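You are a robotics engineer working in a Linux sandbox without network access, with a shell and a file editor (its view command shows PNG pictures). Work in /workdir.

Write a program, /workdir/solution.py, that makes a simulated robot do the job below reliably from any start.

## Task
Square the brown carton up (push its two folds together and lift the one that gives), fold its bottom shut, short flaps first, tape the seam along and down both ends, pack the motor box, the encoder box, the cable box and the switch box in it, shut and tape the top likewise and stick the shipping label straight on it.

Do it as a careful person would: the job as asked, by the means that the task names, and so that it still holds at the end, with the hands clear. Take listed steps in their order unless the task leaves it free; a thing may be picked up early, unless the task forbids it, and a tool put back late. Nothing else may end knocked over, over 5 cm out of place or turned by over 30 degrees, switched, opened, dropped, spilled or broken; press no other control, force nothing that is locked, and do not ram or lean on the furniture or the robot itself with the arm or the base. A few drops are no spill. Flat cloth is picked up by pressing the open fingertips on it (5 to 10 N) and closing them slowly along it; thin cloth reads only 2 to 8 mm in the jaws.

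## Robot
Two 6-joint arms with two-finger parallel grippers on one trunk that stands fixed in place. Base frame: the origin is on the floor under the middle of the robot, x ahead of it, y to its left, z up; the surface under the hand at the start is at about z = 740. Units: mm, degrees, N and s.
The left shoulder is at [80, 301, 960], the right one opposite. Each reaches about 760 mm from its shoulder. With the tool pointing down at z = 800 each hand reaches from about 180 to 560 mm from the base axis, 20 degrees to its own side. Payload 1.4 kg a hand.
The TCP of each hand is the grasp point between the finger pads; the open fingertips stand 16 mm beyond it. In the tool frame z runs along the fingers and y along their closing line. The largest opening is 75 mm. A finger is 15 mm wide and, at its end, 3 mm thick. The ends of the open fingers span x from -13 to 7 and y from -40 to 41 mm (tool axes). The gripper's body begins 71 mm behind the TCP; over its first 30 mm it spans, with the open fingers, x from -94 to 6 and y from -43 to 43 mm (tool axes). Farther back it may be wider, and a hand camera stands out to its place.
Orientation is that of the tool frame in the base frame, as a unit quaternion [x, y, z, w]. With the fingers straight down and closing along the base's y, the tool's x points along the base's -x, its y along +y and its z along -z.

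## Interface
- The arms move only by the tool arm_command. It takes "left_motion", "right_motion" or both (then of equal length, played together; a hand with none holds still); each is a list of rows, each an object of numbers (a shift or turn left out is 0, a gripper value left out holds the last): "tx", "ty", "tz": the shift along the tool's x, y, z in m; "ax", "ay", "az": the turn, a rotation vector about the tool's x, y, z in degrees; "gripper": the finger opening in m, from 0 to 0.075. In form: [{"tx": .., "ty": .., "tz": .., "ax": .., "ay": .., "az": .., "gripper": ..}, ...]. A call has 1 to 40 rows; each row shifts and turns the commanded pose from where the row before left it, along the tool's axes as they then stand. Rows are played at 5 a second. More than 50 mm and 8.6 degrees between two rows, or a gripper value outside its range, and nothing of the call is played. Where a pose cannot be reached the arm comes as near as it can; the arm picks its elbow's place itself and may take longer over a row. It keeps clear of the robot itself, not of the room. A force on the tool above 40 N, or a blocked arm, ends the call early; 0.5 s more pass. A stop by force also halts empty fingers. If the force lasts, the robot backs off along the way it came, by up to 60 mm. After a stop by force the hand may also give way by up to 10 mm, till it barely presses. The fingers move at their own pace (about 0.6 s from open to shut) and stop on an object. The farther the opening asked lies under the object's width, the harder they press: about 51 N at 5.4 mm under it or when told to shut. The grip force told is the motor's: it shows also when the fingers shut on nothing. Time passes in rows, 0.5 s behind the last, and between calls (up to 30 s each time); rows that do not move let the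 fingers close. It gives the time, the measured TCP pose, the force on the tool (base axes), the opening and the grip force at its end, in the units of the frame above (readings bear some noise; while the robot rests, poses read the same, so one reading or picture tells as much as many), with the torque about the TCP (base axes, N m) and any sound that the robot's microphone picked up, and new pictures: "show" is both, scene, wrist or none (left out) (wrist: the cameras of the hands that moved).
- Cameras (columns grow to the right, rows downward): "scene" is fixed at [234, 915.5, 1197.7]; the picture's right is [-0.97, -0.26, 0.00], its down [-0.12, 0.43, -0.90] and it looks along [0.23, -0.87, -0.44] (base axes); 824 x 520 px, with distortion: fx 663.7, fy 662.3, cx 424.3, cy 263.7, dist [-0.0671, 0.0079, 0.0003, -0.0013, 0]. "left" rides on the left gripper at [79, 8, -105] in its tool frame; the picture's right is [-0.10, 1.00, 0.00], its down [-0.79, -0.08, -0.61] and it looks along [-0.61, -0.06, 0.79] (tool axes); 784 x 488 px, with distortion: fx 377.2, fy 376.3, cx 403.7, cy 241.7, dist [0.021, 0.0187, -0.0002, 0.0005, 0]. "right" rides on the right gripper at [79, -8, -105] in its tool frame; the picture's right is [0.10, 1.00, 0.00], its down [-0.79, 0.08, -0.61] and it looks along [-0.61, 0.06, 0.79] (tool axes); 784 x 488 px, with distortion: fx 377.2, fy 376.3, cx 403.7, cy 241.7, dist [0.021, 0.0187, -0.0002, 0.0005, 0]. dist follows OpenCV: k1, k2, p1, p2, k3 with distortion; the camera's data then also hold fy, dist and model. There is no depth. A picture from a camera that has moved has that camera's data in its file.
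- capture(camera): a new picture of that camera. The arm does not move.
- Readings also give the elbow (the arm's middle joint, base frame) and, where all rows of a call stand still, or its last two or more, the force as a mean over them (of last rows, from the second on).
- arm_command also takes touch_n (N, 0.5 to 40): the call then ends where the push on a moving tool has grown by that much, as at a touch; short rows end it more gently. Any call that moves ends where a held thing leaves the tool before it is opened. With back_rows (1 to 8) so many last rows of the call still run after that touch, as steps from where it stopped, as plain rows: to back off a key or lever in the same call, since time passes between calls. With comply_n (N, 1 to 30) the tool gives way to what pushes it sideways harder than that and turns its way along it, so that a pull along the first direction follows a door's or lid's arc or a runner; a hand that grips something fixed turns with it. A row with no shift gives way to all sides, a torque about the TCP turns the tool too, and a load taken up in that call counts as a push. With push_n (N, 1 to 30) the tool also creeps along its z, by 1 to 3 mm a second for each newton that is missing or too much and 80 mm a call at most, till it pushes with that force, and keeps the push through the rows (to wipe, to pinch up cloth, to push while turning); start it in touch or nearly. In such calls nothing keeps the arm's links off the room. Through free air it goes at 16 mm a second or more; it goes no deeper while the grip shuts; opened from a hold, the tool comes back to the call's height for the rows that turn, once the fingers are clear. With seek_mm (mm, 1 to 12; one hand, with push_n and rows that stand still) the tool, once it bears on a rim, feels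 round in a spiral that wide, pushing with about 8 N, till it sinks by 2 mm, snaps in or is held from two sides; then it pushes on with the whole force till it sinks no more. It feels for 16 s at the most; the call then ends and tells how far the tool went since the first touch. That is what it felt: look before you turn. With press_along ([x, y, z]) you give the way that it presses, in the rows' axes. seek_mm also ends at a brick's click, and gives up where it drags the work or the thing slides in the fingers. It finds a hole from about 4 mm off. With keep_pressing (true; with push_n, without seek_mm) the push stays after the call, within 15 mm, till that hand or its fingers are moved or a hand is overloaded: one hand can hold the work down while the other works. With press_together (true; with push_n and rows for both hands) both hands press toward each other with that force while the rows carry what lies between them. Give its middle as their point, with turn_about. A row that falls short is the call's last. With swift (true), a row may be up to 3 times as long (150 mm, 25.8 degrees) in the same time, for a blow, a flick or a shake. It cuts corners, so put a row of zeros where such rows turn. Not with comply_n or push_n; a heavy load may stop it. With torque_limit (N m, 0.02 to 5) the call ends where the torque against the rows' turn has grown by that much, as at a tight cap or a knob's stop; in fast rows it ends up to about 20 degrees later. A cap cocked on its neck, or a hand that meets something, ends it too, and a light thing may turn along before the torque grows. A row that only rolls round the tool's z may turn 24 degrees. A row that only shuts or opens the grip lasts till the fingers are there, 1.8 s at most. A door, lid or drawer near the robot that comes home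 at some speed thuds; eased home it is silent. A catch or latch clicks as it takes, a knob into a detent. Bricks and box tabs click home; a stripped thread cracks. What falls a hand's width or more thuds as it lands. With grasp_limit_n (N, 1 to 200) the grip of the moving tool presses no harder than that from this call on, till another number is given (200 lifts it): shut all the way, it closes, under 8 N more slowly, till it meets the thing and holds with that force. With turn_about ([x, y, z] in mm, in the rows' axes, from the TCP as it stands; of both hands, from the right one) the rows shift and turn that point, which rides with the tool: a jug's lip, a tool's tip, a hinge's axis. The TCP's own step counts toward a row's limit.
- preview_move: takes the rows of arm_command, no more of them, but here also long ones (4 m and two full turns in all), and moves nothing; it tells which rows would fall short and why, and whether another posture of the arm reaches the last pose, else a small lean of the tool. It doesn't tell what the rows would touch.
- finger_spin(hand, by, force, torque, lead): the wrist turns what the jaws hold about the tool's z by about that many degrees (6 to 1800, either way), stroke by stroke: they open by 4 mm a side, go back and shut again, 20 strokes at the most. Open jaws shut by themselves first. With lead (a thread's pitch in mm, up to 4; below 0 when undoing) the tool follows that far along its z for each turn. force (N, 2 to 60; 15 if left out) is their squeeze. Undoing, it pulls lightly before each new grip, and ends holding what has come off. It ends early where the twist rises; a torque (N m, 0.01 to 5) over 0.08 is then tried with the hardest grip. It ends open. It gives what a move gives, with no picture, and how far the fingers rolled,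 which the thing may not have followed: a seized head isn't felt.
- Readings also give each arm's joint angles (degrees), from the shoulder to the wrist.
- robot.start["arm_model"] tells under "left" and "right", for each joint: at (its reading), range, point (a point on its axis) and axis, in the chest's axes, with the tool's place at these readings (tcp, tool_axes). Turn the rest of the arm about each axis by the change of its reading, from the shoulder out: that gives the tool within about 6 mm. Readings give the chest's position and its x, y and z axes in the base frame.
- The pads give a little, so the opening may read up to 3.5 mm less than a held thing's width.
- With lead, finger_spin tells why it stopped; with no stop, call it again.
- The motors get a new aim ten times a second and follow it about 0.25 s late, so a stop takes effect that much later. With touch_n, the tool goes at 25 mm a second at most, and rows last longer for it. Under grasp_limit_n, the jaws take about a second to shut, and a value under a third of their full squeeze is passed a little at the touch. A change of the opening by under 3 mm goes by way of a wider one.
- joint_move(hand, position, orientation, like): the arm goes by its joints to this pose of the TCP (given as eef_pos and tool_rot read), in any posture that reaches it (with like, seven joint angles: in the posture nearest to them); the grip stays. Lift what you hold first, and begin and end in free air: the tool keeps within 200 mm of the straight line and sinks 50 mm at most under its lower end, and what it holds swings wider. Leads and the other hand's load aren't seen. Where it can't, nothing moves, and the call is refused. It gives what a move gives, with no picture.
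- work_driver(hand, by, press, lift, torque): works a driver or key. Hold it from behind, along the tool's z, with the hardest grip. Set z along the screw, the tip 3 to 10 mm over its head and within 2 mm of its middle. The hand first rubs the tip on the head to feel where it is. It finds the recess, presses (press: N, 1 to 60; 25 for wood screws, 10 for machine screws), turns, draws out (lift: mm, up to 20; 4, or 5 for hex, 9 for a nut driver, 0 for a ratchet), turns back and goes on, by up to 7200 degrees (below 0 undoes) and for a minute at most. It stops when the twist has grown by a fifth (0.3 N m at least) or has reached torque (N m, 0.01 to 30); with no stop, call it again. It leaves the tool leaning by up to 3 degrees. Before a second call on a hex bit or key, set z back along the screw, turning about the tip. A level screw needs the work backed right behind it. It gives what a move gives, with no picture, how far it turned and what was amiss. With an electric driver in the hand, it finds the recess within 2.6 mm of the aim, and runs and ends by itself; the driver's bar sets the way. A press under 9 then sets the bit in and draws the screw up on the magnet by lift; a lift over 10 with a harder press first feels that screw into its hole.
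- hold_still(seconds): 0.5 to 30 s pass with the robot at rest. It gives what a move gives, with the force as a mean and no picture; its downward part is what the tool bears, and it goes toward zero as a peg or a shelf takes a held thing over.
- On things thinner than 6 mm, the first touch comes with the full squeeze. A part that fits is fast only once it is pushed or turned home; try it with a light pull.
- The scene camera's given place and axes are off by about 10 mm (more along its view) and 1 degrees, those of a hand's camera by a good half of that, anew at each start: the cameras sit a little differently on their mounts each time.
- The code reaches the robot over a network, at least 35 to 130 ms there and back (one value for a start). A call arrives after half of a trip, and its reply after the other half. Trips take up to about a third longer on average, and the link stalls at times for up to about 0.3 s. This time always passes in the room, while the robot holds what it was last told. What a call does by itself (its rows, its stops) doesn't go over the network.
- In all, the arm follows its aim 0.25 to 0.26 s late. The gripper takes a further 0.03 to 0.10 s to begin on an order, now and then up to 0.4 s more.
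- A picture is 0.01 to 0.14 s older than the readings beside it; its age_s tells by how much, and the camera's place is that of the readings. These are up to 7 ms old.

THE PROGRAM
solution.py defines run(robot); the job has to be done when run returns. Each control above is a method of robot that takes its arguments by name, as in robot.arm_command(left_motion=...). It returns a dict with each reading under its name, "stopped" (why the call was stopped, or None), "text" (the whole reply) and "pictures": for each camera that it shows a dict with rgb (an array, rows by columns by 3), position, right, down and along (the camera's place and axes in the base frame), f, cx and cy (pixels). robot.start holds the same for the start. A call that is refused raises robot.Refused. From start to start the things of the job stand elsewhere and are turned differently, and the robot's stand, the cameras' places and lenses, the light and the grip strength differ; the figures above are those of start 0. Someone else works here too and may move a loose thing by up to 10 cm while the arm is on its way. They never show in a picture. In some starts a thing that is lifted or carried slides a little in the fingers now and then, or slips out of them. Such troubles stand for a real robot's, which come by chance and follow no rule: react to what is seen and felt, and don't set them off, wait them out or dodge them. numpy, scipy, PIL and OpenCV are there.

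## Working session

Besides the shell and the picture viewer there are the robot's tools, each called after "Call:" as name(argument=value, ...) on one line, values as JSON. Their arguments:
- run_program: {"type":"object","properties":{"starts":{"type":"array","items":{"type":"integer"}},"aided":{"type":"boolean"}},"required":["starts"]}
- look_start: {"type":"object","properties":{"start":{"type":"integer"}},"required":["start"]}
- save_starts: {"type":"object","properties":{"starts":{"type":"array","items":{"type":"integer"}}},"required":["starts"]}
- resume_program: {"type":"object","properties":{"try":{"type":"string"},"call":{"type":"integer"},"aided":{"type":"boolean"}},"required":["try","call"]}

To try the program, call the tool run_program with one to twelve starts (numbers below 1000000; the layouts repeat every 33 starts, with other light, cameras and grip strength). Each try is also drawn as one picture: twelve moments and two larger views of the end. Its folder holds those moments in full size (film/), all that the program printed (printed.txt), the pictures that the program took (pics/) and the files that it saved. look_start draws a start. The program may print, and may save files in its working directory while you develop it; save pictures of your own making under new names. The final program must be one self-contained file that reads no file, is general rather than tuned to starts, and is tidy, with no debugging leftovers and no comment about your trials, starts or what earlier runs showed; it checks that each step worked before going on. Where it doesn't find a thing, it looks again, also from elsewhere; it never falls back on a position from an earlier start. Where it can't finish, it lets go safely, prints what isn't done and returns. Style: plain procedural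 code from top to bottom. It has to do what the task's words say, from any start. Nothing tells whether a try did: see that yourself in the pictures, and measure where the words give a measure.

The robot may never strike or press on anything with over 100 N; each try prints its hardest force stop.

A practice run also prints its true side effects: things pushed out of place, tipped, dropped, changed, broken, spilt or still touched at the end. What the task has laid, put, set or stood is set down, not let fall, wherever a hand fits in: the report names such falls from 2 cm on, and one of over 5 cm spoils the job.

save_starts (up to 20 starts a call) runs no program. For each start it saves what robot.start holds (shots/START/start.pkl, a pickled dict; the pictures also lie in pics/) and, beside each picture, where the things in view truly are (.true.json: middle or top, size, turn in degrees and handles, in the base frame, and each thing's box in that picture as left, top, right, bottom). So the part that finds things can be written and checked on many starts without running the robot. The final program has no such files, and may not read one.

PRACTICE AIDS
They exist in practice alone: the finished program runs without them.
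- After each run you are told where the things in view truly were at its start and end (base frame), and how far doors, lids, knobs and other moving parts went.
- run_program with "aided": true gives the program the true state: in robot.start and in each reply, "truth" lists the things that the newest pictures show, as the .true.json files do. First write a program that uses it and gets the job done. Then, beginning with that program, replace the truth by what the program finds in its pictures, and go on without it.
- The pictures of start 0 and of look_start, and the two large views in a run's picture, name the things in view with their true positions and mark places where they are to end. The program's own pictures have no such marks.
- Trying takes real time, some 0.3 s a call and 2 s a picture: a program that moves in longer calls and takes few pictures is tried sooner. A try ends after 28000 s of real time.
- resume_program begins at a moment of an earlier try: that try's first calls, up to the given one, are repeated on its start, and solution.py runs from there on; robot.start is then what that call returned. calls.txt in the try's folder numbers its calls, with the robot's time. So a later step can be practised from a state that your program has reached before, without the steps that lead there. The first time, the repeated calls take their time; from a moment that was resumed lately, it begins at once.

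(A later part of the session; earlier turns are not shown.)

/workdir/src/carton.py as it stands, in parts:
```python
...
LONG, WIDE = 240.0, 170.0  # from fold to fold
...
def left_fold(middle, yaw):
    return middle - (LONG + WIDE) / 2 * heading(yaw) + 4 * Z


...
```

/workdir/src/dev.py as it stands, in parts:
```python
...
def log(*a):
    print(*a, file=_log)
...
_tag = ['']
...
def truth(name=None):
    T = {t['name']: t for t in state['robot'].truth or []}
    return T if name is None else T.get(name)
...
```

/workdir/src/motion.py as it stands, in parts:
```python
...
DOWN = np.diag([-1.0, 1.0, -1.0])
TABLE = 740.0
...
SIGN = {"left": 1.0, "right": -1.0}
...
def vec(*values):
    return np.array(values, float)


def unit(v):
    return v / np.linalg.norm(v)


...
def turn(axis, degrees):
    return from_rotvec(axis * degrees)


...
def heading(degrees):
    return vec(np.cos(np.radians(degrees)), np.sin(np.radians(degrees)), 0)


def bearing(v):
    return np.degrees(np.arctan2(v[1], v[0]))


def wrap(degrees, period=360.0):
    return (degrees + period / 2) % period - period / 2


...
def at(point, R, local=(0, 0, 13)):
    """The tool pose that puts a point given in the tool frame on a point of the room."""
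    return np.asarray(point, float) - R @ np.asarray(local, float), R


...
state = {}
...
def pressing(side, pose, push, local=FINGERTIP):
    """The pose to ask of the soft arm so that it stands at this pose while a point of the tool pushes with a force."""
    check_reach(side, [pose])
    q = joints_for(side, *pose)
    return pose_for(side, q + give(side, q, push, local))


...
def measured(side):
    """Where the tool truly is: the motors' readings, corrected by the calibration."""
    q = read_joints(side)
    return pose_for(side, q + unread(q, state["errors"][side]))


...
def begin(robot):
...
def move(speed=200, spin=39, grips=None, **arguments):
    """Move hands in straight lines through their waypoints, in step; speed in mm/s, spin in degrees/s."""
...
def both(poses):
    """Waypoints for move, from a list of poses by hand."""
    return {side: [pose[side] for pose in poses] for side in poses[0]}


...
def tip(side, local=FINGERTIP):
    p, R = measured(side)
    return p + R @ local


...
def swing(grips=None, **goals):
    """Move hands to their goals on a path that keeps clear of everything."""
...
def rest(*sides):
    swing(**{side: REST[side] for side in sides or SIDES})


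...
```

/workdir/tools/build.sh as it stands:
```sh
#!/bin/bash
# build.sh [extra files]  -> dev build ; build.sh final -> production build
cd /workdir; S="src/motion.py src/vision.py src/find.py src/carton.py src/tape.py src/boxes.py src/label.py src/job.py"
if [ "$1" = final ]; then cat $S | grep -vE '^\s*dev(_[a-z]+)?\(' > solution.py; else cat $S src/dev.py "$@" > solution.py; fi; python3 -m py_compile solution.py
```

View /workdir/start0/pics/000_scene.png

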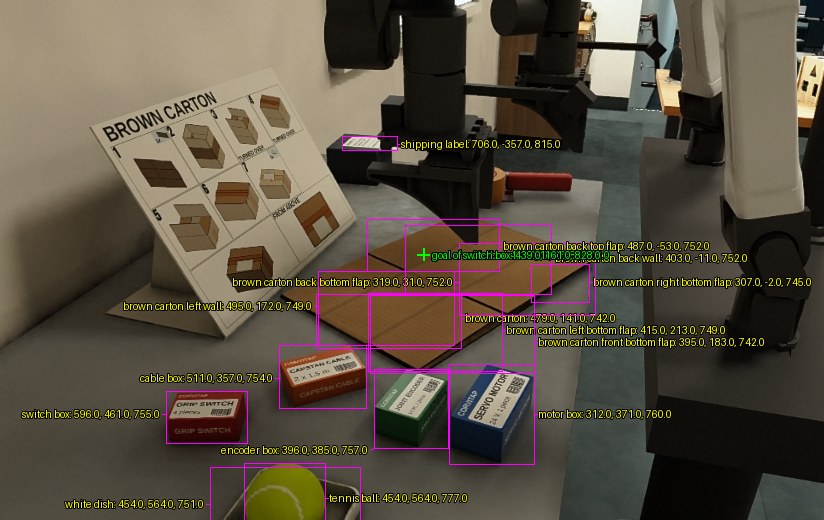

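```bash
cd /workdir && cat > exp/q2.py <<'EOF'
def sq(fold,yaw,angle,push,tl,tr,gap=0,lift=0,down=4,rz=-9):
    u, frame = heading(yaw), turn(Z, yaw + 90)
    corner = fold + LONG * u + WIDE * (np.cos(np.radians(angle)) * u + np.sin(np.radians(angle)) * Z); along = unit(corner - fold)
    l=at(fold-(3+gap)*u+(lift-5)*Z, frame@turn(X,-tl)@DOWN); r=at(corner+(6+gap)*u+(lift+rz)*Z, frame@turn(X,tr)@DOWN)
    return {'left':pressing('left',l,push*along-(down if push else 1)*Z),'right':pressing('right',r,-push*along)}
def wall():
    _tag[0]='w'; state['robot'].capture(camera='scene'); t=truth('brown carton left wall') or truth('brown carton right wall'); return t and t['now']
def place():
    t=truth('brown carton'); yaw=wrap(t['yaw']+90,180)-90
    return vec(*t['centre'][:2],TABLE)+85*heading(yaw),yaw
def tilt_of(s,yaw):
    z=measured(s)[1][:,2]; return round(float(np.degrees(np.arctan2(SIGN[s]*z@heading(yaw),-z[2]))),1)
def run(robot):
    begin(robot); rest(); first=True
    for tl,tr in ((32,5),(12,5),(22,5),(42,5),(32,12),(32,-2),(32,20),(22,12),(42,12),(12,12),(32,5)):
        wall(); m,yaw=place(); fold=left_fold(m,yaw)
        if first: swing(grips={"left": 0, "right": 0}, **sq(fold,yaw,1.4,0,tl,tr,9,110)); first=False
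        move(**sq(fold,yaw,1.4,0,tl,tr,9,14)); move(speed=30,**sq(fold,yaw,1.4,0,tl,tr,9,-3)); z0=tip('left')[2],tip('right')[2]
        move(speed=50,**sq(fold,yaw,1.4,6,tl,tr)); move(speed=70,**sq(fold,yaw,9,6,tl,tr)); out=[]
        for F in (12,16,20,24,27):
            move(speed=70,**sq(fold,yaw,9,F,tl,tr)); w=wall(); out.append((F,w,tilt_of('left',yaw),tilt_of('right',yaw),round(tip('left')[2]-z0[0],1)))
            if w and w>5: break
        log('RES',tl,tr,np.round(m[:2]),yaw,out)
        move(speed=90,**both([sq(fold,yaw,9,5,tl,tr),sq(fold,yaw,1.4,4,tl,tr),sq(fold,yaw,1.4,0,tl,tr,9,0),sq(fold,yaw,1.4,0,tl,tr,9,30)]))
EOF
tools/build.sh exp/q2.py; grep -n "STEP" runs/086_start4/log.txt | head -4
```

```text
1:STEP 0 finding the things | call 0 t=0.0 rt=0 cpu=1
55:STEP 1 making room | call 37 t=43.9 rt=94 cpu=16
106:STEP 2 squaring the carton | call 72 t=95.1 rt=164 cpu=19
211:STEP 3 turning its bottom up | call 142 t=190.9 rt=311 cpu=25
```

Call:
resume_program(try="086_start4", call=72, aided=true)

```text
start 4: the program crashed; ended at 97 s after 2 calls; force stops 0; side effects: none; picture: runs/088_start4/film.png
truly, at the start (base frame, mm): brown carton middle [430.0, 105.0, 742.0], turned -90.0 degrees; motor box middle [492.0, 329.0, 760.0], turned -51.0 degrees; brown carton inside top [385.0, 105.0, 828.0], turned -90.0 degrees; encoder box middle [512.0, 459.0, 757.0], turned -89.0 degrees; cable box middle [634.0, 184.0, 754.0], turned -118.0 degrees; switch box middle [625.0, 440.0, 755.0], turned 146.0 degrees; shipping label middle [625.0, -335.0, 815.0], turned -90.0 degrees; tennis ball middle [360.0, 500.0, 777.0], turned -90.0 degrees; brown carton back bottom flap middle [336.0, -65.0, 752.0], turned to 0.0 degrees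 (shut 90.0, open 0.0); brown carton right bottom flap middle [340.0, -100.0, 745.0], turned to -0.0 degrees (shut 90.0, open 0.0); white dish middle [360.0, 500.0, 751.0], turned -90.0 degrees; brown carton back wall middle [430.0, -65.0, 752.0], turned to 178.0 degrees (shut 90.0, open 0.0); brown carton front bottom flap middle [336.0, 105.0, 742.0], turned to 0.0 degrees (shut 90.0, open 0.0); brown carton right wall middle [430.0, -100.0, 745.0], turned to 2.0 degrees (shut 90.0, open 0.0); blue shorts middle [26.0, 643.0, 766.0], its own corners (two of the hem, then the upper outer ends) [[76.0, 628.0, 741.0], [-6.0, 598.0, 741.0], [-17.0, 655.0, 761.0], [-9.0, 674.0, 741.0]], the middle of its top edge [-56.0, 623.0, 759.0], 28% lying open; brown carton left bottom flap middle [340.0, 140.0, 749.0], turned to 0.0 degrees (shut 90.0, open 0.0)
truly, at the end (base frame, mm): motor box middle [399.0, 345.0, 760.0], turned 0.0 degrees; brown carton inside top [385.0, 105.0, 828.0], turned -90.0 degrees; encoder box middle [512.0, 459.0, 757.0], turned -89.0 degrees; cable box middle [614.0, 293.0, 754.0], turned -109.0 degrees; switch box middle [625.0, 440.0, 755.0], turned 146.0 degrees; shipping label middle [625.0, -335.0, 815.0], turned -90.0 degrees; red tape gun middle [393.0, -374.0, 769.0], turned 53.0 degrees; tennis ball middle [360.0, 500.0, 777.0], turned -90.0 degrees; white dish middle [360.0, 500.0, 751.0], turned -90.0 degrees; brown carton left bottom flap middle [340.0, 140.0, 749.0], turned to 0.0 degrees (shut 90.0, open 0.0); brown carton left wall middle [430.0, 140.0, 749.0], turned to 2.0 degrees (shut 90.0, open 0.0); brown carton front bottom flap middle [336.0, 105.0, 742.0], turned to 0.0 degrees (shut 90.0, open 0.0); brown carton right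 bottom flap middle [340.0, -100.0, 745.0], turned to -0.0 degrees (shut 90.0, open 0.0); brown carton back bottom flap middle [336.0, -65.0, 752.0], turned to 0.0 degrees (shut 90.0, open 0.0); brown carton right wall middle [430.0, -100.0, 745.0], turned to 2.0 degrees (shut 90.0, open 0.0); brown carton back wall middle [430.0, -65.0, 752.0], turned to 178.0 degrees (shut 90.0, open 0.0)
truly, parts that move: brown carton back bottom flap turns from 90 (shut) to 0 (open) degrees: 0 at the start, 0 to 0 on the way, 0 at the end; brown carton right bottom flap turns from 90 (shut) to 0 (open) degrees: -0 at the start, -0 to -0 on the way, -0 at the end; brown carton back wall turns from 90 (shut) to 0 (open) degrees: 178 at the start, 178 to 178 on the way, 178 at the end; brown carton front bottom flap turns from 90 (shut) to 0 (open) degrees: 0 at the start, 0 to 0 on the way, 0 at the end; brown carton right wall turns from 90 (shut) to 0 (open) degrees: 2 at the start, 2 to 2 on the way, 2 at the end; brown carton left bottom flap turns from 90 (shut) to 0 (open) degrees: 0 at the start, 0 to 0 on the way, 0 at the end; brown carton left top flap turns from 90 (shut) to 0 (open) degrees: 0 at the start, 0 to 0 on the way, 0 at the end; brown carton left wall turns from 90 (shut) to 0 (open) degrees: 2 at the start, 2 to 2 on the way, 2 at the end
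Traceback (most recent call last):
  File "solution.py", line 2036, in run
    wall(); m,yaw=place(); fold=left_fold(m,yaw)
                  ~~~~~^^
  File "solution.py", line 2029, in place
    t=truth('brown carton'); yaw=wrap(t['yaw']+90,180)-90
                                      ~^^^^^^^
TypeError: 'NoneType' object is not subscriptable
```

```bash
cd /workdir; grep RES runs/088*/log.txt | sed 's/np.float64//g'
```

```text
(no output)
```

```bash
cd /workdir && python3 - <<'EOF'
s=open('exp/q2.py').read()
a=s.index('def place'); b=s.index('def tilt_of')
s=s[:a]+'''def place():
    T=truth(); g=lambda n:T.get('brown carton'+n)
    P=[(vec(*g(n)['centre'][:2],TABLE),o) for n,o in ((' left wall',-120),(' right wall',120),(' back wall',85),('',-85)) if g(n)]
    yaw=state['carton'][1]
    if g(''): yaw=wrap(g('')['yaw']+90,180)-90
    elif g(' left wall') and g(' back wall'): yaw=bearing(vec(*g(' back wall')['centre'])-vec(*g(' left wall')['centre']))
    return (P[0][0]-P[0][1]*heading(yaw) if P else state['carton'][0]),yaw
'''+s[b:]
open('exp/q2.py','w').write(s)
EOF
tools/build.sh exp/q2.py
```

```text
(no output)
```

Call:
resume_program(try="086_start4", call=72, aided=true)

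```text
start 4: the program ran to its end; ended at 232 s after 154 calls; force stops 0; side effects: none; picture: runs/089_start4/film.png
truly, at the start (base frame, mm): brown carton middle [430.0, 105.0, 742.0], turned -90.0 degrees; motor box middle [492.0, 329.0, 760.0], turned -51.0 degrees; brown carton inside top [385.0, 105.0, 828.0], turned -90.0 degrees; encoder box middle [512.0, 459.0, 757.0], turned -89.0 degrees; cable box middle [634.0, 184.0, 754.0], turned -118.0 degrees; switch box middle [625.0, 440.0, 755.0], turned 146.0 degrees; shipping label middle [625.0, -335.0, 815.0], turned -90.0 degrees; tennis ball middle [360.0, 500.0, 777.0], turned -90.0 degrees; brown carton back bottom flap middle [336.0, -65.0, 752.0], turned to 0.0 degrees (shut 90.0, open 0.0); brown carton right bottom flap middle [340.0, -100.0, 745.0], turned to -0.0 degrees (shut 90.0, open 0.0); white dish middle [360.0, 500.0, 751.0], turned -90.0 degrees; brown carton back wall middle [430.0, -65.0, 752.0], turned to 178.0 degrees (shut 90.0, open 0.0); brown carton front bottom flap middle [336.0, 105.0, 742.0], turned to 0.0 degrees (shut 90.0, open 0.0); brown carton right wall middle [430.0, -100.0, 745.0], turned to 2.0 degrees (shut 90.0, open 0.0); blue shorts middle [26.0, 643.0, 766.0], its own corners (two of the hem, then the upper outer ends) [[76.0, 628.0, 741.0], [-6.0, 598.0, 741.0], [-17.0, 655.0, 761.0], [-9.0, 674.0, 741.0]], the middle of its top edge [-56.0, 623.0, 759.0], 28% lying open; brown carton left bottom flap middle [340.0, 140.0, 749.0], turned to 0.0 degrees (shut 90.0, open 0.0)
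truly, at the end (base frame, mm): motor box middle [400.0, 342.0, 760.0], turned -2.0 degrees; brown carton inside top [388.0, 120.0, 828.0], turned -90.0 degrees; cable box middle [614.0, 293.0, 754.0], turned -109.0 degrees; switch box middle [625.0, 440.0, 755.0], turned 146.0 degrees; shipping label middle [625.0, -335.0, 815.0], turned -90.0 degrees; brown carton left wall middle [433.0, 155.0, 749.0], turned to 2.0 degrees (shut 90.0, open 0.0); brown carton right wall middle [432.0, -85.0, 745.0], turned to 2.0 degrees (shut 90.0, open 0.0); brown carton left bottom flap middle [343.0, 156.0, 749.0], turned to 0.0 degrees (shut 90.0, open 0.0); brown carton left top flap middle [523.0, 155.0, 749.0], turned to 0.0 degrees (shut 90.0, open 0.0); brown carton back wall middle [432.0, -50.0, 752.0], turned to 178.0 degrees (shut 90.0, open 0.0); brown carton right top flap middle [522.0, -86.0, 745.0], turned to -0.0 degrees (shut 90.0, open 0.0); brown carton right bottom flap middle [342.0, -85.0, 745.0], turned to -0.0 degrees (shut 90.0, open 0.0); brown carton back top flap middle [526.0, -50.0, 752.0], turned to 0.1 degrees (shut 90.0, open 0.0); brown carton front bottom flap middle [339.0, 120.0, 742.0], turned to 0.1 degrees (shut 90.0, open 0.0); brown carton back bottom flap middle [338.0, -49.0, 752.0], turned to 0.1 degrees (shut 90.0, open 0.0); brown carton front top flap middle [527.0, 119.0, 742.0], turned to 0.0 degrees (shut 90.0, open 0.0)
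truly, parts that move: brown carton back bottom flap turns from 90 (shut) to 0 (open) degrees: 0 at the start, 0 to 0.1 on the way, 0.1 at the end; brown carton right bottom flap turns from 90 (shut) to 0 (open) degrees: -0 at the start, -0 to -0 on the way, -0 at the end; brown carton back wall turns from 90 (shut) to 0 (open) degrees: 178 at the start, 170.7 to 178 on the way, 178 at the end; brown carton front bottom flap turns from 90 (shut) to 0 (open) degrees: 0 at the start, 0 to 0.1 on the way, 0.1 at the end; brown carton right wall turns from 90 (shut) to 0 (open) degrees: 2 at the start, 2 to 9.3 on the way, 2 at the end; brown carton left bottom flap turns from 90 (shut) to 0 (open) degrees: 0 at the start, 0 to 0 on the way, 0 at the end; brown carton left top flap turns from 90 (shut) to 0 (open) degrees: 0 at the start, 0 to 0 on the way, 0 at the end; brown carton left wall turns from 90 (shut) to 0 (open) degrees: 2 at the start, 2 to 9.3 on the way, 2 at the end
```

```bash
cd /workdir; grep RES runs/089*/log.txt | sed 's/np.float64//g'
```

```text
RES 32 5 [430.  20.] -90.0 [(12, 2.0, 32.9, 7.5, (0.9)), (16, 2.0, 33.1, 7.7, (2.1)), (20, 9.0, 33.3, 7.8, (2.4))]
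RES 12 5 [430.  22.] -90.0 [(12, 2.0, 13.6, 7.3, (1.1)), (16, 2.0, 13.8, 7.6, (0.9)), (20, 3.1, 14.0, 7.8, (1.1)), (24, 8.8, 14.2, 8.1, (1.7))]
RES 22 5 [431.  23.] -89.72051060945526 [(12, 2.0, 23.4, 7.2, (1.2)), (16, 2.0, 23.7, 7.4, (1.6)), (20, 8.9, 23.8, 7.7, (1.8))]
RES 42 5 [430.  23.] -90.0 [(12, 2.0, 41.8, 7.6, (1.5)), (16, 2.0, 42.0, 7.8, (2.2)), (20, 9.1, 42.3, 8.2, (2.8))]
RES 32 12 [432.  27.] -90.0 [(12, 2.0, 32.8, 14.5, (0.5)), (16, 2.0, 33.0, 14.6, (1.2)), (20, 2.0, 33.2, 14.8, (1.6)), (24, 2.0, 33.4, 15.1, (2.2)), (27, 8.2, 33.5, 15.2, (2.5))]
RES 32 -2 [433.  29.] -90.0 [(12, 2.0, 32.9, 0.1, (1.6)), (16, 8.0, 33.2, 0.4, (2.1))]
RES 32 20 [433.  31.] -89.72051060945526 [(12, 2.0, 32.9, 22.1, (1.4)), (16, 2.0, 33.2, 22.2, (1.4)), (20, 2.0, 33.3, 22.5, (2.2)), (24, 2.0, 33.5, 22.6, (2.3)), (27, 8.2, 33.8, 22.8, (2.8))]
RES 22 12 [431.  31.] -90.27948939054475 [(12, 2.0, 23.3, 14.0, (0.8)), (16, 2.0, 23.5, 14.2, (1.8)), (20, 2.0, 23.7, 14.4, (1.4)), (24, 2.0, 23.9, 14.4, (2.2)), (27, 8.4, 24.0, 14.6, (2.1))]
RES 42 12 [431.  31.] -90.27948939054475 [(12, 2.0, 41.9, 14.5, (1.7)), (16, 2.0, 42.1, 14.7, (2.2)), (20, 2.0, 42.3, 15.0, (2.7)), (24, 2.0, 42.4, 15.2, (2.8)), (27, 9.1, 42.5, 15.5, (3.0))]
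RES 12 12 [432.  34.] -90.27948939054475 [(12, 2.0, 13.5, 13.7, (0.3)), (16, 2.0, 13.7, 14.1, (0.9)), (20, 2.0, 13.9, 14.0, (1.3)), (24, 2.0, 14.1, 14.2, (1.4)), (27, 2.0, 14.3, 14.4, (1.2))]
RES 32 5 [432.  34.] -90.27948939054475 [(12, 2.0, 32.7, 7.2, (1.7)), (16, 2.0, 33.0, 7.5, (2.2)), (20, 9.3, 33.1, 7.8, (2.3))]
```

```bash
cd /workdir
cat src/vision.py
```

```text
# ---------------------------------------------------------------- pictures
# A view is a picture of a hand's camera, split by colour, together with the arm's readings at that moment.

COLOURS = {
    "card": lambda r, b, light: (r - b > 0.44) & (r > 0.1) & (r < 0.75) & (b < -0.8 * r),
    "orange": lambda r, b, light: (r > 0.42) & (b < -0.5 * r) & (b > -1.25 * r),
    "red": lambda r, b, light: (r > 0.35) & (b > -0.35 * r),
    "gun red": lambda r, b, light: (r > 0.35) & (b > -0.35 * r),
    "blue": lambda r, b, light: (r < -0.18) & (b > 0.24),
    "green": lambda r, b, light: (r < -0.33) & (b < -0.15),
    "yellow": lambda r, b, light: (r < 0.15) & (b < -1.2),
    "white": lambda r, b, light: (light > 1.4) & (abs(r) < 0.2) & (abs(b) < 0.25),
    "dark": lambda r, b, light: light < 0.65,
    "grey": lambda r, b, light: (light > 0.55) & (light < 1.4) & (abs(r) < 0.05) & (abs(b) < 0.07)}
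BOX_COLOUR = {"motor box": "blue", "encoder box": "green", "cable box": "orange", "switch box": "red"}
COARSE = 4
FINGER_CORNERS = np.array([(-14, -1, 17), (8, -1, 17), (-14, 4, 17), (8, 4, 17), (-38, -1, -8), (-80, -1, -60), (-80, 24, -60),
                           (8, -1, -72), (8, 25, -66)], float)


def mount_of(side, errors):
    place, axes = state["mount"][side]
    return place + errors[CAMERA_PLACE], from_rotvec(errors[CAMERA_TURN]) @ axes


def camera_pose(view, errors=None):
    """Where the camera of a view truly was, given its arm's errors."""
    side, q = view["side"], view["joints"][view["side"]]
    errors = state["errors"][side] if errors is None else errors
    key = errors.tobytes()
    if view.get("errors") != key:
        (p, R), (place, axes) = pose_for(side, q + unread(q, errors)), mount_of(side, errors)
        view.update(errors=key, camera=(p + errors[SEAT] - state["errors"][side][SEAT] + R @ place, R @ axes))
    return view["camera"]


def project(view, camera, points):
    f, fy, cx, cy, k1, k2 = view["lens"]
    q = (points - camera[0]) @ camera[1]
    xy = q[:, :2] / np.maximum(q[:, 2:], 15)
    square = np.minimum((xy * xy).sum(1, keepdims=True), 2.0)
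    return xy * (1 + k1 * square + k2 * square ** 2) * (f, fy) + (cx, cy)


def rays(view, camera, pixels):
    f, fy, cx, cy, k1, k2 = view["lens"]
    xy = (pixels - vec(cx, cy)) / (f, fy)
    square = (xy * xy).sum(-1, keepdims=True)
    d = np.concatenate([xy / (1 + k1 * square + k2 * square ** 2), np.ones_like(square)], -1) @ camera[1].T
    return d / np.linalg.norm(d, axis=-1, keepdims=True)


def at_height(view, pixels, height):
    """The points at a height that pixels of a view show."""
    camera = camera_pose(view)
    d = rays(view, camera, pixels)
    return camera[0] + d * (height - camera[0][2]) / np.minimum(d[..., 2:], -0.02)


def unhidden(view):
    """The part of a view, coarsely, that the robot's own arms do not cover."""
    rows, columns = view["shape"]
    pixels = COARSE * (np.dstack(np.meshgrid(np.arange(columns // COARSE), np.arange(rows // COARSE))) + 0.5)
    camera = camera_pose(view)
    d, fingers = rays(view, camera, pixels), np.zeros(pixels.shape[:2], np.uint8)
    mount = mount_of(view["side"], state["errors"][view["side"]])
    for mirror in (vec(1, 1, 1), vec(1, -1, 1)):
        corners = project(view, mount, (FINGER_CORNERS + view["widths"][view["side"]] / 2 * Y) * mirror)
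        cv2.fillConvexPoly(fingers, cv2.convexHull((corners / COARSE).astype(np.int32)), 1)
    free = cv2.dilate(fingers, np.ones((5, 5), np.uint8)) == 0
    for side in SIDES:
        q = view["joints"][side]
        balls, radii = body(side, (q + unread(q, state["errors"][side]))[None], vec(view["widths"][side]))
        first = 2 * len(FINGER_BALLS) if side == view["side"] else 0
        balls, radii = balls[0, first:] - camera[0], radii[first:] + (0 if side == view["side"] else 12)
        distances = np.linalg.norm(balls, axis=1)
        apart = distances > radii + 25
        free &= (d @ (balls[apart] / distances[apart, None]).T < np.sqrt(1 - (radii / distances)[apart] ** 2)).all(-1)
    return free


def snapshot(side):
    shot = picture(side)
    place, axes = state["mount"][side]
    R = camera_axes(shot) @ axes.T
    q = joints_for(side, shot["position"] - R @ place + state["errors"][side][SEAT], R)
    view = {"side": side, "shape": shot["rgb"].shape[:2], "masks": {}, "widths": {hand: opening(hand) for hand in SIDES},
            "joints": {side: q, OTHER[side]: read_joints(OTHER[side])},
            "lens": (shot["f"], shot.get("fy", shot["f"]), shot["cx"], shot["cy"], *shot.get("dist", (0, 0))[:2])}
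    view["free"] = unhidden(view)
    rgb = cv2.GaussianBlur(shot["rgb"].astype(np.float32), (0, 0), 0.9) + 6
    hues = np.dstack([np.log(rgb[..., 0] / rgb[..., 1]), np.log(rgb[..., 2] / rgb[..., 1]), rgb.mean(2)])
    rows, columns = np.nonzero(view["free"])
    middling = (abs(at_height(view, COARSE * np.column_stack([columns, rows]), TABLE) - vec(450, 50, 0))[:, :2] < (170, 430)).all(1)
    samples = hues[COARSE * rows[middling], COARSE * columns[middling]]
    samples = samples[(abs(samples[:, 0] - 0.05) < 0.17) & (abs(samples[:, 1] + 0.1) < 0.22) & (samples[:, 2] > 65)]
    if len(samples) > 400:
        state["greys"][side].append(np.median(samples, axis=0))
    grey = np.median(state["greys"][side] or [(0.05, -0.1, 105)], axis=0)
    r, b, light = hues[..., 0] - grey[0], hues[..., 1] - grey[1], hues[..., 2] / grey[2]
    view["warmth"] = (r - b).astype(np.float16)
    for colour, test in COLOURS.items():
        view["masks"][colour] = (test(r, b, light) & ((rgb.max(2) > 26) | (colour == "dark"))).astype(np.uint8)
    return view


def outlines(mask, least=40):
    contours = cv2.findContours(cv2.morphologyEx(mask, cv2.MORPH_CLOSE, np.ones((5, 5), np.uint8)), cv2.RETR_LIST, cv2.CHAIN_APPROX_SIMPLE)[0]
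    return [cv2.convexHull(contour)[:, 0] for contour in contours if -cv2.contourArea(contour, True) > least]


def blobs(view, colour):
    """The convex outlines of the patches of a colour, together with the white labels printed on them."""
    if (colour, "blobs") not in view:
        hulls = outlines(view["masks"][colour])
        if colour == "white":
            hulls = [hull for hull in hulls if hull.min() > 1 and (hull.max(0) < vec(*view["shape"][::-1]) - 2).all()]
        elif colour in BOX_COLOUR.values() and hulls:
            mask = np.zeros(view["shape"], np.uint8)
            for hull in hulls:
                cv2.fillConvexPoly(mask, hull, 1)
                for label in blobs(view, "white"):
                    touching = sum(cv2.pointPolygonTest(hull, point.tolist(), True) > -4 for point in label.astype(float))
                    if touching > 1 and cv2.contourArea(label) < 3 * cv2.contourArea(hull):
                        cv2.fillConvexPoly(mask, label, 1)
            hulls = outlines(mask)
        view[colour, "blobs"] = hulls
    return view[colour, "blobs"]


def layer(view, colour):
    """A view's mask of a colour with print and labels filled in, fine and as coarse votes for and against."""
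    if (colour, "layer") not in view:
        mask = view["masks"][colour].copy()
        for hull in blobs(view, colour) if colour not in ("card", "grey") else ():
            cv2.fillConvexPoly(mask, hull, 255)
        mask = 255 * np.minimum(mask, 1)
        view[colour, "layer"] = cv2.GaussianBlur(mask, (0, 0), 1.0), cv2.resize(mask, view["free"].shape[::-1], interpolation=cv2.INTER_AREA)
    fine, coarse = view[colour, "layer"]
    return fine, (coarse / np.float32(127.5) - 1) * view["free"]


# ---------------------------------------------------------------- fitting shapes to views
# A shape is a list of convex parts, each given by its corners; a place is its x, y and yaw on the table.

def block(x, y, z):
    return np.array([(a, b, c) for a in x for b in y for c in z], float)


def disc(x, y, radius, heights):
    return np.array([(x + radius * np.cos(a), y + radius * np.sin(a), z) for a in np.arange(20) * np.pi / 10 for z in heights])


def placed(points, place):
    c, s = np.cos(np.radians(place[2])), np.sin(np.radians(place[2]))
    return points @ np.array([(c, s, 0), (-s, c, 0), (0, 0, 1)]) + (place[0], place[1], TABLE + (place[3] if len(place) > 3 else 0))


def silhouette(view, camera, shape, place, scale):
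    mask = np.zeros((view["shape"][0] // scale, view["shape"][1] // scale), np.uint8)
    for part in shape:
        points = placed(part, place)
        if ((points - camera[0]) @ camera[1][:, 2]).max() > 40:
            pixels = np.clip((project(view, camera, points) + 0.5) / scale - 0.5, -1500, 1500)
            cv2.fillConvexPoly(mask, cv2.convexHull(np.round(8 * pixels).astype(np.int32)), 1, shift=3)
    return mask


def search(views, shape, colour, starts, steps=(16, 8, 4)):
    """Places near the starts, best first, where the shape covers most of its colour and has least of it around."""
    cameras, worths = [camera_pose(view) for view in views], [layer(view, colour)[1] for view in views]
    size = np.linalg.norm(np.concatenate(shape)[:, :2], axis=1).max()

    def votes(place):
        total = 0.0
        for view, camera, worth in zip(views, cameras, worths):
            mask = silhouette(view, camera, shape, place, COARSE)
            x, y, w, h = cv2.boundingRect(mask)
            near = np.s_[max(y - 3, 0):y + h + 3, max(x - 3, 0):x + w + 3]
            around = cv2.dilate(mask[near], np.ones((7, 7), np.uint8)) > mask[near]
            total += worth[near][mask[near] > 0].sum() - 0.7 * np.maximum(worth[near][around], 0).sum()
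        return total

    best = sorted(((votes(place), *place) for place in starts), reverse=True)[:10]
    for step in steps:
        for k, (score, *place) in enumerate(best):
            for _ in range(12):
                trials = [place + sign * step * way for sign in (1, -1) for way in (X, Y, 70 / size * Z)]
                trial = max((votes(trial), *trial) for trial in trials)
                if trial[0] <= score:
                    break
                score, *place = best[k] = trial
        best.sort(reverse=True)
        best = [one for k, one in enumerate(best) if all(np.abs(np.subtract(one, other)[1:]).max() > 2 * step for other in best[:k])][:5]
    return [vec(*place) for _, *place in best]


def find_edges(view, camera, shape, place, colour, reach):
    """Points on the shape's outline, with the nearest edge of its colour across it: points, pixels, normals, found."""
    points, tangents, middles = [], [], []
    for part in shape:
        corners = placed(part, place) - camera[0]
        q = corners @ tool(corners.mean(0), camera[1][:, 0])
        ring = part[cv2.convexHull((500 * q[:, :2] / np.maximum(q[:, 2:], 5)).astype(np.float32), returnPoints=False)[:, 0]]
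        for a, b in zip(ring, np.roll(ring, 1, axis=0)):
            count = max(1, int(400 * np.linalg.norm(b - a) / np.linalg.norm(corners.mean(0)) / 9))
            points += [a + (k + 0.5) / count * (b - a) for k in range(count)]
            tangents += [(b - a) / (np.linalg.norm(b - a) + 1e-9)] * count
            middles += [part.mean(0)] * count
    points, tangents, middles = np.array(points), np.array(tangents), np.array(middles)
    pixels, along, inward = (project(view, camera, placed(points + step, place)) for step in (0, tangents, (middles - points) / 100))
    normals = (along - pixels)[:, ::-1] * (1, -1)
    normals *= -np.sign((normals * (inward - pixels)).sum(1, keepdims=True)) / (np.linalg.norm(normals, axis=1, keepdims=True) + 1e-9)
    steps = np.arange(-reach - 2, reach + 2.1, 0.5)
    lines = (pixels[:, None] + steps[:, None] * normals[:, None]).astype(np.float32)

    def along_lines(image, scale=1, outside=0):
        return cv2.remap(image.astype(np.float32), (lines + 0.5) / scale - 0.5, None, cv2.INTER_LINEAR, borderValue=outside)

    seen = along_lines(view["free"], COARSE) > 0.99
    profile = along_lines(layer(view, colour)[0]) / 255
    falls = (profile[:, :-8] - profile[:, 8:]) * seen[:, :-8] * seen[:, 8:]
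    nearest = (falls * (1 - 0.4 * abs(steps[4:-4]) / reach)).argmax(1)
    weights = np.maximum(falls - 0.3, 0) * (abs(np.arange(falls.shape[1]) - nearest[:, None]) <= 5)
    shift = weights @ steps[4:-4] / (weights.sum(1) + 1e-9)
    middle = len(steps) // 2
    outline = (seen[:, middle - 6] & seen[:, middle + 6] & ((placed(points, place) - camera[0]) @ camera[1][:, 2] > 40)
               & (along_lines(silhouette(view, camera, shape, place, 1))[:, middle + 7] < 0.5))
    found = falls[np.arange(len(points)), nearest] > 0.6
    return points[outline], (pixels + shift[:, None] * normals)[outline], normals[outline], found[outline]


def adjust(sights, guess, spreads, unpack, reaches, more_misses=lambda x: ()):
    """Fit unknowns so that outlines fall on edges; returns them, their uncertainty and the share of outline that fits.

    sights are (view, shape, colour); unpack turns the unknowns into a camera pose and a place for each of them."""
    def misses(x, edges):
        return np.concatenate([((project(view, camera, placed(points[found], place)) - pixels[found]) * normals[found]).sum(1)
                               for (view, _, _), (camera, place), (points, pixels, normals, found) in zip(sights, unpack(x), edges)]
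                              + [more_misses(x)])

    x, spreads = np.array(guess, float), np.array(spreads, float)
    for reach in reaches:
        edges = [find_edges(view, camera, shape, place, colour, reach)
                 for (view, shape, colour), (camera, place) in zip(sights, unpack(x))]
        miss = misses(x, edges)
        on_outline = np.arange(len(miss)) < len(miss) - len(more_misses(x))
        slopes = np.column_stack([(misses(x + 0.01 * step, edges) - miss) / 0.01 for step in np.eye(len(x))])
        for tolerance in max(reach / 6, 1.0) * vec(4, 2, 1, 1):
            weights = np.where(on_outline, 1 / (1 + (miss / tolerance) ** 2) / 6, 1)
            information = slopes.T @ (weights[:, None] * slopes) + np.diag(spreads ** -2)
            x = x - np.linalg.solve(information, slopes.T @ (weights * miss) + (x - guess) / spreads ** 2)
            miss = misses(x, edges)
    fitting = (abs(miss[on_outline]) < 3.5).sum() / max(sum(len(found) for *_, found in edges), 12)
    return x, np.sqrt(np.diag(np.linalg.inv(information))), fitting


def refine(views, shape, colour, place, reaches=(14, 8, 5)):
    cameras = [camera_pose(view) for view in views]
    return adjust([(view, shape, colour) for view in views], place, (40, 40, 25, 6)[:len(place)],
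                  lambda x: [(camera, x) for camera in cameras], reaches)


def showing(views, shape, place, most=6):
    """The views that show most of a shape at this place, and from steepest above."""
    def worth(view):
        camera = camera_pose(view)
        steepness = unit(camera[0] - placed(np.concatenate(shape), place).mean(0))[2]
        return np.sqrt((silhouette(view, camera, shape, place, COARSE) * view["free"]).sum()) * max(steepness - 0.2, 0)

    ranked = sorted(((worth(view), k) for k, view in enumerate(views)), reverse=True)
    return [views[k] for value, k in ranked[:most] if value > 0.4 * ranked[0][0]]


def best_fit(views, shape, colour, starts, vague=3.0):
    """The share of a shape's outline that fits the views at its best place near the starts, and that place."""
    best = 0.0, None
    for place in search(views, shape, colour, starts)[:3]:
        best_views = showing(views, shape, place)
        if best_views and best[0] < 0.6:
            place, spread, fitting = refine(best_views, shape, colour, place)
            dev_fit(colour, place, spread, fitting, len(best_views))
            if fitting > best[0] and spread[:2].max() < vague:
                best = fitting, place
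    return best


def locate(views, shape, colour, starts, least=0.55, vague=3.0):
    fitting, place = best_fit(views, shape, colour, starts, vague)
    return place if fitting > least else None


def coverage(views, shape, place, colour, but=()):
    """The share of a shape's visible silhouette, apart from another shape's, that has a colour."""
    votes = np.concatenate([layer(view, colour)[1][view["free"] & (
        silhouette(view, camera_pose(view), shape, place, COARSE) > silhouette(view, camera_pose(view), but, place, COARSE))]
        for view in views])
    return (votes > 0).sum() / max(len(votes), 1)


def require_still_there(sides, shape, colour, middle, yaw, what):
    """Check from where the hands stand that a thing's outline is still where it was seen."""
    views, place = [snapshot(side) for side in sides], vec(*middle[:2], yaw)
    now, _, fitting = refine(views, shape, colour, place, (24, 14, 8))
    dev_note('still there', now - place, fitting, coverage(views, shape, place, colour))
    require(fitting > 0.4 and np.abs(now - place).max() < 14, f"the {what} is no longer where it was seen")


def spots_of(views, colour, height, least=300, most=20000):
    """Where the patches of a colour would lie if they were at a height; least and most bound their area in mm2."""
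    spots = []
    for view in views:
        for hull in blobs(view, colour):
            spot = at_height(view, hull.mean(0), TABLE + height)
            area = cv2.contourArea(hull) * (np.linalg.norm(spot - camera_pose(view)[0]) / view["lens"][0]) ** 2
            if least < area < most and 160 < spot[0] < 950 and abs(spot[1]) < 700:
                if all(np.linalg.norm(spot[:2] - other) > 15 for other in spots):
                    spots.append(spot[:2])
    return spots


def starts_at(spots, yaws, local=(0, 0)):
    """Places that put a point of a shape on each of the spots."""
    return [(*(spot - placed(vec(*local, 0), (0, 0, yaw))[:2]), yaw) for spot in spots for yaw in yaws]


def on_table(place):
    return vec(place[0], place[1], TABLE), place[2]


def around(middle, yaw, reach=100, step=50, turns=(0,)):
    return [(middle[0] + x, middle[1] + y, yaw + a) for x in range(-reach, reach + 1, step)
            for y in range(-reach, reach + 1, step) for a in turns]


# ---------------------------------------------------------------- looking

def look_pose(side, target, distance, azimuth, elevation, roll=0.0):
    """The tool pose from which the camera sees a target just beyond the fingers."""
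    d = np.cos(np.radians(elevation)) * heading(azimuth) - np.sin(np.radians(elevation)) * Z
    return at(target - distance * d, turn(d, roll) @ tool(d, -Z) @ turn(Y, 26), state["mount"][side][0])


def view_pose(side, target, distance, azimuth, elevation, roll=0):
    """The free pose for looking at a target that is nearest to the one wished for."""
    options = [(abs(more) / 6 + abs(aside) / 3 + abs(steeper) + abs(other - roll) / 5, distance + more, azimuth + aside, elevation + steeper, other)
               for more in (-100, -50, 0, 50, 120, 200) for aside in range(-60, 61, 15) for steeper in range(-32, 41, 8)
               for other in (0, 25, -25) if 26 < elevation + steeper < 87]
    for _, *option in sorted(options):
        pose = look_pose(side, target, *option)
        if margin(side, *pose) > 6:
            joints = {side: joints_for(side, *pose)[None], OTHER[side]: joints_for(OTHER[side], *measured(OTHER[side]))[None]}
            if gaps_along(joints, dict.fromkeys(SIDES, vec(75)), [side]).min() > 25:
                return pose
    raise Failed(f"the {side} hand has no room to look from")


def look_from(**poses):
    with suppress(OutOfReach):
        swing(grips={side: 75 for side in poses if not state["carried"][side]}, **poses)
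    return [snapshot(side) for side in poses]


def find(what, side, targets, distance, place_in):
    """Look at the targets, then at the first one from other sides, till place_in finds a place in the views."""
    views = []
    for target, more, aside, elevation in ([(targets[0], 0, 0, 62)] + [(target, 100, 0, 54) for target in targets[1:]]
                                           + [(targets[0], 100, aside, 54) for aside in (40, -40)]):
        views += look_from(**{side: view_pose(side, target, distance + more, bearing(target - SHOULDER[side]) + aside, elevation)})
        place = place_in(views)
        if place is not None:
            return place
    raise Failed(f"the {what} is nowhere to be seen")
```

```bash
cd /workdir && grep -l "left the tool" runs/*/log.txt runs/*/printed.txt 2>/dev/null; grep -h "left the tool" runs/*/log.txt | cut -c1-60; echo; sed -n '/^STEP 5/,/^STEP 6/p' runs/086_start4/log.txt | grep -E 'lay_tape|roll|ROLL' | sed -E 's/ [LR]\[[^]]*\] e\[[^]]*\]//g' | cut -c1-200; ls shots | head -40; ls *.png work/*.png 2>/dev/null | head -30
```

```text
runs/052_start4/log.txt
runs/068_start4/log.txt
runs/086_start4/log.txt
runs/086_start4/printed.txt
#88 t=143.0 rt=18  R[ 392.2 -417.2  939. ] e[-127.6 -203.3 -
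#229 t=420.5 rt=127  L[ 535.    41.5 1005.4] e[105.3 120.8  
#328 t=558.4 set_box_down L[385.4 349.1 811.8] e[ 1.4 -0.9 -
   TROUBLE a move was stopped: stopped in row 6 (left hand):

#192 t=306.5 lay_tape F[6.2 1.  0.6] w21.8 
#193 t=307.8 roll F[-3.2  0.3 -4.7] w21.8 
      ROLL [-170  -62    0] s -167 z -66 v -4
#194 t=310.2 roll F[ 6.2 -5.  -2.8] w22.0 
      ROLL [-136.   -58.3    0.     7. ] s -128 z -62 v -6
#195 t=311.6 roll F[ 6.8 -4.7 -6.5] w22.0 heard: rip
      ROLL [-127.7  -30.     0.     7.    -0.5] s -127 z -39 v -4
#196 t=312.9 roll F[ 4.9 -4.8 -2.8] w22.0 heard: rip
      ROLL [-127.7    1.9    0.     7.    -0.5] s -123 z -2 v -2
#198 t=315.4 roll F[ 1.2 -0.4 -3.7] w22.0 heard: snap, rip
      ROLL [-116.7   24.     4. ] s -114 z 24 v 1
#199 t=317.7 roll F[-4.3 -1.1  2.2] w22.0 
      ROLL [-123.3   12.     4.     0.     8. ] s -108 z 3 v -6
#201 t=320.9 roll F[ 2.9 -0.3  6.1] w21.8 heard: rip, rip
      ROLL [-10  12  10   0   8] s -17 z 5 v -1
#203 t=323.1 lay_tape F[ 0.6 -0.7  0.9] w44.1 
#204 t=324.9 lay_tape F[-4.4  0.  -1.6] w0.0 
#205 t=328.5 roll F[ 0.1 -0.8  3. ] w21.8 heard: rip, rip
      ROLL [95 12 38  0  8] s 89 z 7 v -2
#206 t=329.4 lay_tape F[ 3.7 -1.2  0.9] w0.0 
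#207 t=332.2 lay_tape F[ 1.2  0.3 21.4] w0.0 
#208 t=333.8 roll F[-0.2 -1.8  2.9] w21.8 heard: rip
      ROLL [123.1  12.   42.    0.    8. ] s 114 z 7 v -5
#210 t=336.6 roll F[ 0.8  0.7 -2.8] w21.8 
      ROLL [152.3 -14.   50. ] s 154 z -11 v 1
#211 t=338.4 roll F[-6.   4.7 -3.4] w22.0 heard: rip
      ROLL [142.3 -19.   50.   -7. ] s 126 z -11 v -12
#213 t=340.1 roll F[-5.   3.2 -2.5] w21.8 heard: rip
      ROLL [142.3 -64.   46.   -7. ] s 127 z -53 v -7
#215 t=342.3 roll F[ 1.  -0.9 -7.9] w21.8 heard: snap
      ROLL [230 -22  22] s 235 z -23 v 2
#217 t=344.0 lay_tape F[-4.8 -1.1 -1.6] w0.0 
0
1
10
11
12
13
14
15
16
17
18
19
2
20
21
22
23
24
25
26
27
28
29
3
30
31
32
4
5
6
7
8
9
```

```bash
cd /workdir && cat tools/off.py; ls runs/086_start4/*.png | xargs -n1 basename | tr '\n' ' ' | sed 's/.png//g'
```

```text
"""offline access to saved views"""
import sys,pickle,numpy as np,os,glob,json,time
os.chdir('/tmp')
G=globals(); exec(open('/workdir/solution.py').read(),G)
def load_view(f):
    d=pickle.load(open(f,'rb')); side=f[:-4].split('_')[-1]; shot=dict(d['cam'],rgb=cv2.imread(f[:-4]+'.png')[...,::-1].copy())
    state['reading']=d['reading']; G['picture']=lambda c:shot
    if side not in state['mount']:
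        p,R=pose_for(side,read_joints(side)); p=p-state['errors'][side][SEAT]; state['mount'][side]=R.T@(shot['position']-p),R.T@camera_axes(shot)
    v=snapshot(side); v['rgb']=shot['rgb']; v['file']=f; v['truth']={t['name']:t for t in d['truth'] or []}; return v
def reset():
    state.update(aim={},sent={},room={},mount={},load=dict.fromkeys(SIDES),errors={s:np.zeros(16) for s in SIDES},carried={s:[] for s in SIDES},greys={s:[] for s in SIDES})
reset()
def load_run(run,pat='cal'):
    return [load_view(f) for f in sorted(glob.glob(f'/workdir/runs/{run}/s*_{pat}_*.pkl')) if 'scene' not in f]
def all_truth(V):
    T={}
    for v in V: T.update(v['truth'])
    return T
def draw(v,items,cam=None,gain=1.3):
    im=np.clip(v['rgb'][...,::-1]*gain,0,255).astype('uint8'); cam=cam or camera_pose(v)
    fr=cv2.resize(v['free'].astype('uint8'),v['shape'][::-1],interpolation=cv2.INTER_NEAREST); im[fr==0]//=2; im[fr==0,0]+=60
    for shape,colour,place in items:
        P,px,n,ok=find_edges(v,cam,shape,place,colour,5)
        for p,o,q in zip(project(v,cam,placed(P,place)),ok,px):
            cv2.circle(im,tuple((p*8).astype(int)),12,(0,255,0) if o and np.linalg.norm(p-q)<2 else (0,255,255) if o else (255,0,255),-1,shift=3)
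    return im
def montage(ims,cols,w,f='/tmp/a.png'):
    ims=[cv2.resize(i,(w,int(w*i.shape[0]/i.shape[1])),interpolation=cv2.INTER_AREA) for i in ims]; ims+=[ims[0]*0]*(-len(ims)%cols)
    cv2.imwrite(f,np.vstack([np.hstack(ims[k:k+cols]) for k in range(0,len(ims),cols)]))
def crop(v,shape,colour,place,size=200,gain=1.3):
    cam=camera_pose(v); px=project(v,cam,placed(np.concatenate(shape),place)); c=(px.min(0)+px.max(0))/2; h=max((px.max(0)-px.min(0)).max()*.65,20); k=size/(2*h)
    im=np.clip(v['rgb'][...,::-1]*gain,0,255).astype('uint8'); fr=cv2.resize(v['free'].astype('uint8'),v['shape'][::-1],interpolation=cv2.INTER_NEAREST); im[fr==0]//=2; im[fr==0,0]+=60
    M=np.array([[k,0,-k*(c[0]-h)],[0,k,-k*(c[1]-h)]]); im=cv2.warpAffine(im,M,(size,size),flags=cv2.INTER_LINEAR); m=cv2.warpAffine(layer(v,colour)[0],M,(size,size))/255
    cv2.drawContours(im,cv2.findContours((m>.5).astype('uint8'),cv2.RETR_LIST,cv2.CHAIN_APPROX_NONE)[0],-1,(255,255,0),1)
    P,q,n,ok=find_edges(v,cam,shape,place,colour,5)
    for p,o,e in zip(project(v,cam,placed(P,place)) if len(P) else [],ok,q):
        cv2.circle(im,tuple((M@np.r_[p,1]*8).astype(int)),12,(0,255,0) if o and np.linalg.norm(p-e)<3 else (0,255,255) if o else (255,0,255),-1,shift=3)
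    cv2.putText(im,os.path.basename(v['file'])[1:3]+v['side'][0],(2,12),0,.4,(255,255,255),1)
    return im
film s001_survey_left s002_survey_right s003_survey_left s004_survey_right s005_survey_left s006_survey_right s007_survey_left s008_survey_right s009_survey_left s010_survey_right s011_survey_left s012_survey_right s013_survey_left s014_survey_right s015_survey_left s016_survey_right s017_survey_left s018_survey_right s019_survey_left s020_survey_right s021_survey_left s022_survey_right s023_survey_left s024_survey_right s025_survey_left s026_survey_right s027_findgun_right s028_still_right s029_findgun_right s030_lookfromabove_left s031_grasped_scene s032_lookfromabove_left s033_dragged_scene s034_findbox_left s035_findcarton_left s036_findcarton_right s037_still_left s038_still_right s039_arc_scene s040_trouble_scene s041_findcarton_left s042_findcarton_right s043_still_left s044_still_right s045_trouble_scene s046_findcarton_left s047_findcarton_right s048_still_left s049_still_right s050_arc_scene s051_arc_scene s052_back_scene s053_seat_scene s054_94_scene s055_top_scene s056_135_scene s057_findcarton_left s058_findcarton_right s059_held_scene s060_down_scene s061_findcarton_left s062_findcarton_right s063_short_scene s064_findcarton_left s065_findcarton_right s066_findgun_right s067_slid_scene s068_findcarton_left s069_findcarton_right s070_near90_scene s071_far80_scene s072_findcarton_right s073_still_right s074_tapeup_scene s075_tapeover_scene s076_tapehalf_scene s077_tapeedge_scene s078_tapewall_scene s079_tapeend_scene s080_tapecut_scene s081_findcarton_left s082_findcarton_right s083_slid_scene s084_findcarton_left s085_findcarton_right s086_held_scene s087_down_scene s088_findcarton_left s089_findcarton_right s090_held_scene s091_down_scene s092_findcarton_left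 s093_findcarton_right s094_lookfromabove_left s095_grasped_scene s096_in_scene s097_findcarton_left s098_findcarton_right s099_lookfromabove_left s100_grasped_scene s101_in_scene s102_findcarton_left s103_findcarton_right s104_lookfromabove_left s105_grasped_scene s106_lookfromabove_left s107_grasped_scene s108_in_scene s109_findcarton_left s110_findcarton_right s111_lookfromabove_left s112_grasped_scene s113_trouble_scene s114_findbox_left s115_findbox_left s116_findcarton_left s117_findcarton_right s118_lookfromabove_left s119_grasped_scene s120_in_scene s121_findcarton_left s122_findcarton_right s123_short_scene s124_findcarton_left s125_findcarton_right s126_findgun_right s127_slid_scene s128_findcarton_left s129_findcarton_right s130_near90_scene s131_far80_scene s132_findcarton_right s133_still_right s134_tapeup_scene s135_tapeover_scene s136_tapehalf_scene s137_tapeedge_scene s138_tapewall_scene s139_tapeend_scene s140_tapecut_scene s141_findcarton_left s142_findcarton_right s143_findgun_right s144_still_right s145_findgun_right s146_slid_scene s147_findcarton_left s148_findcarton_right s149_findlabel_right s150_takelabel_right s151_labelfree_scene s152_findcarton_left s153_findcarton_right 
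```

```bash
cd /workdir && python3 - <<'EOF'
import cv2,numpy as np
R='runs/086_start4/'
fs=['s081_findcarton_left','s082_findcarton_right','s084_findcarton_left','s085_findcarton_right','s152_findcarton_left','s153_findcarton_right']
ims=[np.clip(cv2.imread(R+f+'.png')[20:400,150:660]*1.35,0,255).astype('uint8') for f in fs]
cv2.imwrite('/tmp/a.png',np.vstack([np.hstack(ims[k:k+2]) for k in (0,2,4)]))
EOF
sed -n '/^STEP 14/,/^STEP 15/p' runs/086_start4/log.txt | grep -E 'roll|ROLL' | sed -E 's/ [LR]\[[^]]*\] e\[[^]]*\]//g' | cut -c1-200
```

```text
#400 t=693.7 roll F[ 4.2  0.5 -2.6] w21.8 
      ROLL [-170  -62    0] s -168 z -60 v -3
#401 t=696.0 roll F[ 8.9 -5.  -3.1] w22.0 heard: rip
      ROLL [-136.   -63.8    0.     7. ] s -124 z -68 v -6
#402 t=697.6 roll F[ 6.7 -4.8 -5.1] w22.0 heard: snap, rip
      ROLL [-123.6  -30.     0.     7.    -0.5] s -123 z -36 v -3
#403 t=699.0 roll F[ 5.8 -4.5 -2.8] w22.0 heard: rip
      ROLL [-123.6   -0.5    0.     7.    -0.5] s -119 z -2 v -2
#405 t=701.4 roll F[ 3.6  0.4 -3.7] w21.8 
      ROLL [-112.6   24.     4. ] s -111 z 21 v -1
#406 t=703.8 roll F[0.4 0.3 5.1] w21.8 
      ROLL [-118.1   12.     4.     0.     8. ] s -105 z 3 v -8
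#408 t=706.7 roll F[3.1 0.8 4.3] w21.8 heard: rip, rip
      ROLL [-10  12  10   0   8] s -16 z 4 v -0
#412 t=714.3 roll F[ 0.9 -1.5  4.2] w21.8 heard: rip, rip, rip
      ROLL [95 12 38  0  8] s 88 z 6 v -4
#415 t=719.8 roll F[1.3 0.9 2.3] w21.8 heard: rip
      ROLL [128.1  12.   42.    0.    8. ] s 115 z 6 v -7
#417 t=722.6 roll F[-0.2  0.1 -3.3] w21.8 
      ROLL [156.4 -14.   50. ] s 156 z -15 v 1
#418 t=724.4 roll F[-5.9  2.3 -3.1] w21.8 heard: rip
      ROLL [146.4 -15.4  50.   -7. ] s 131 z -13 v -13
#420 t=726.0 roll F[-4.9  4.6 -1.9] w21.8 heard: rip, snap, rip
      ROLL [146.4 -64.   46.   -7. ] s 133 z -58 v -8
#422 t=728.3 roll F[-0.4 -0.3 -7.2] w21.8 heard: snap
      ROLL [230 -22  22] s 231 z -25 v 1
```

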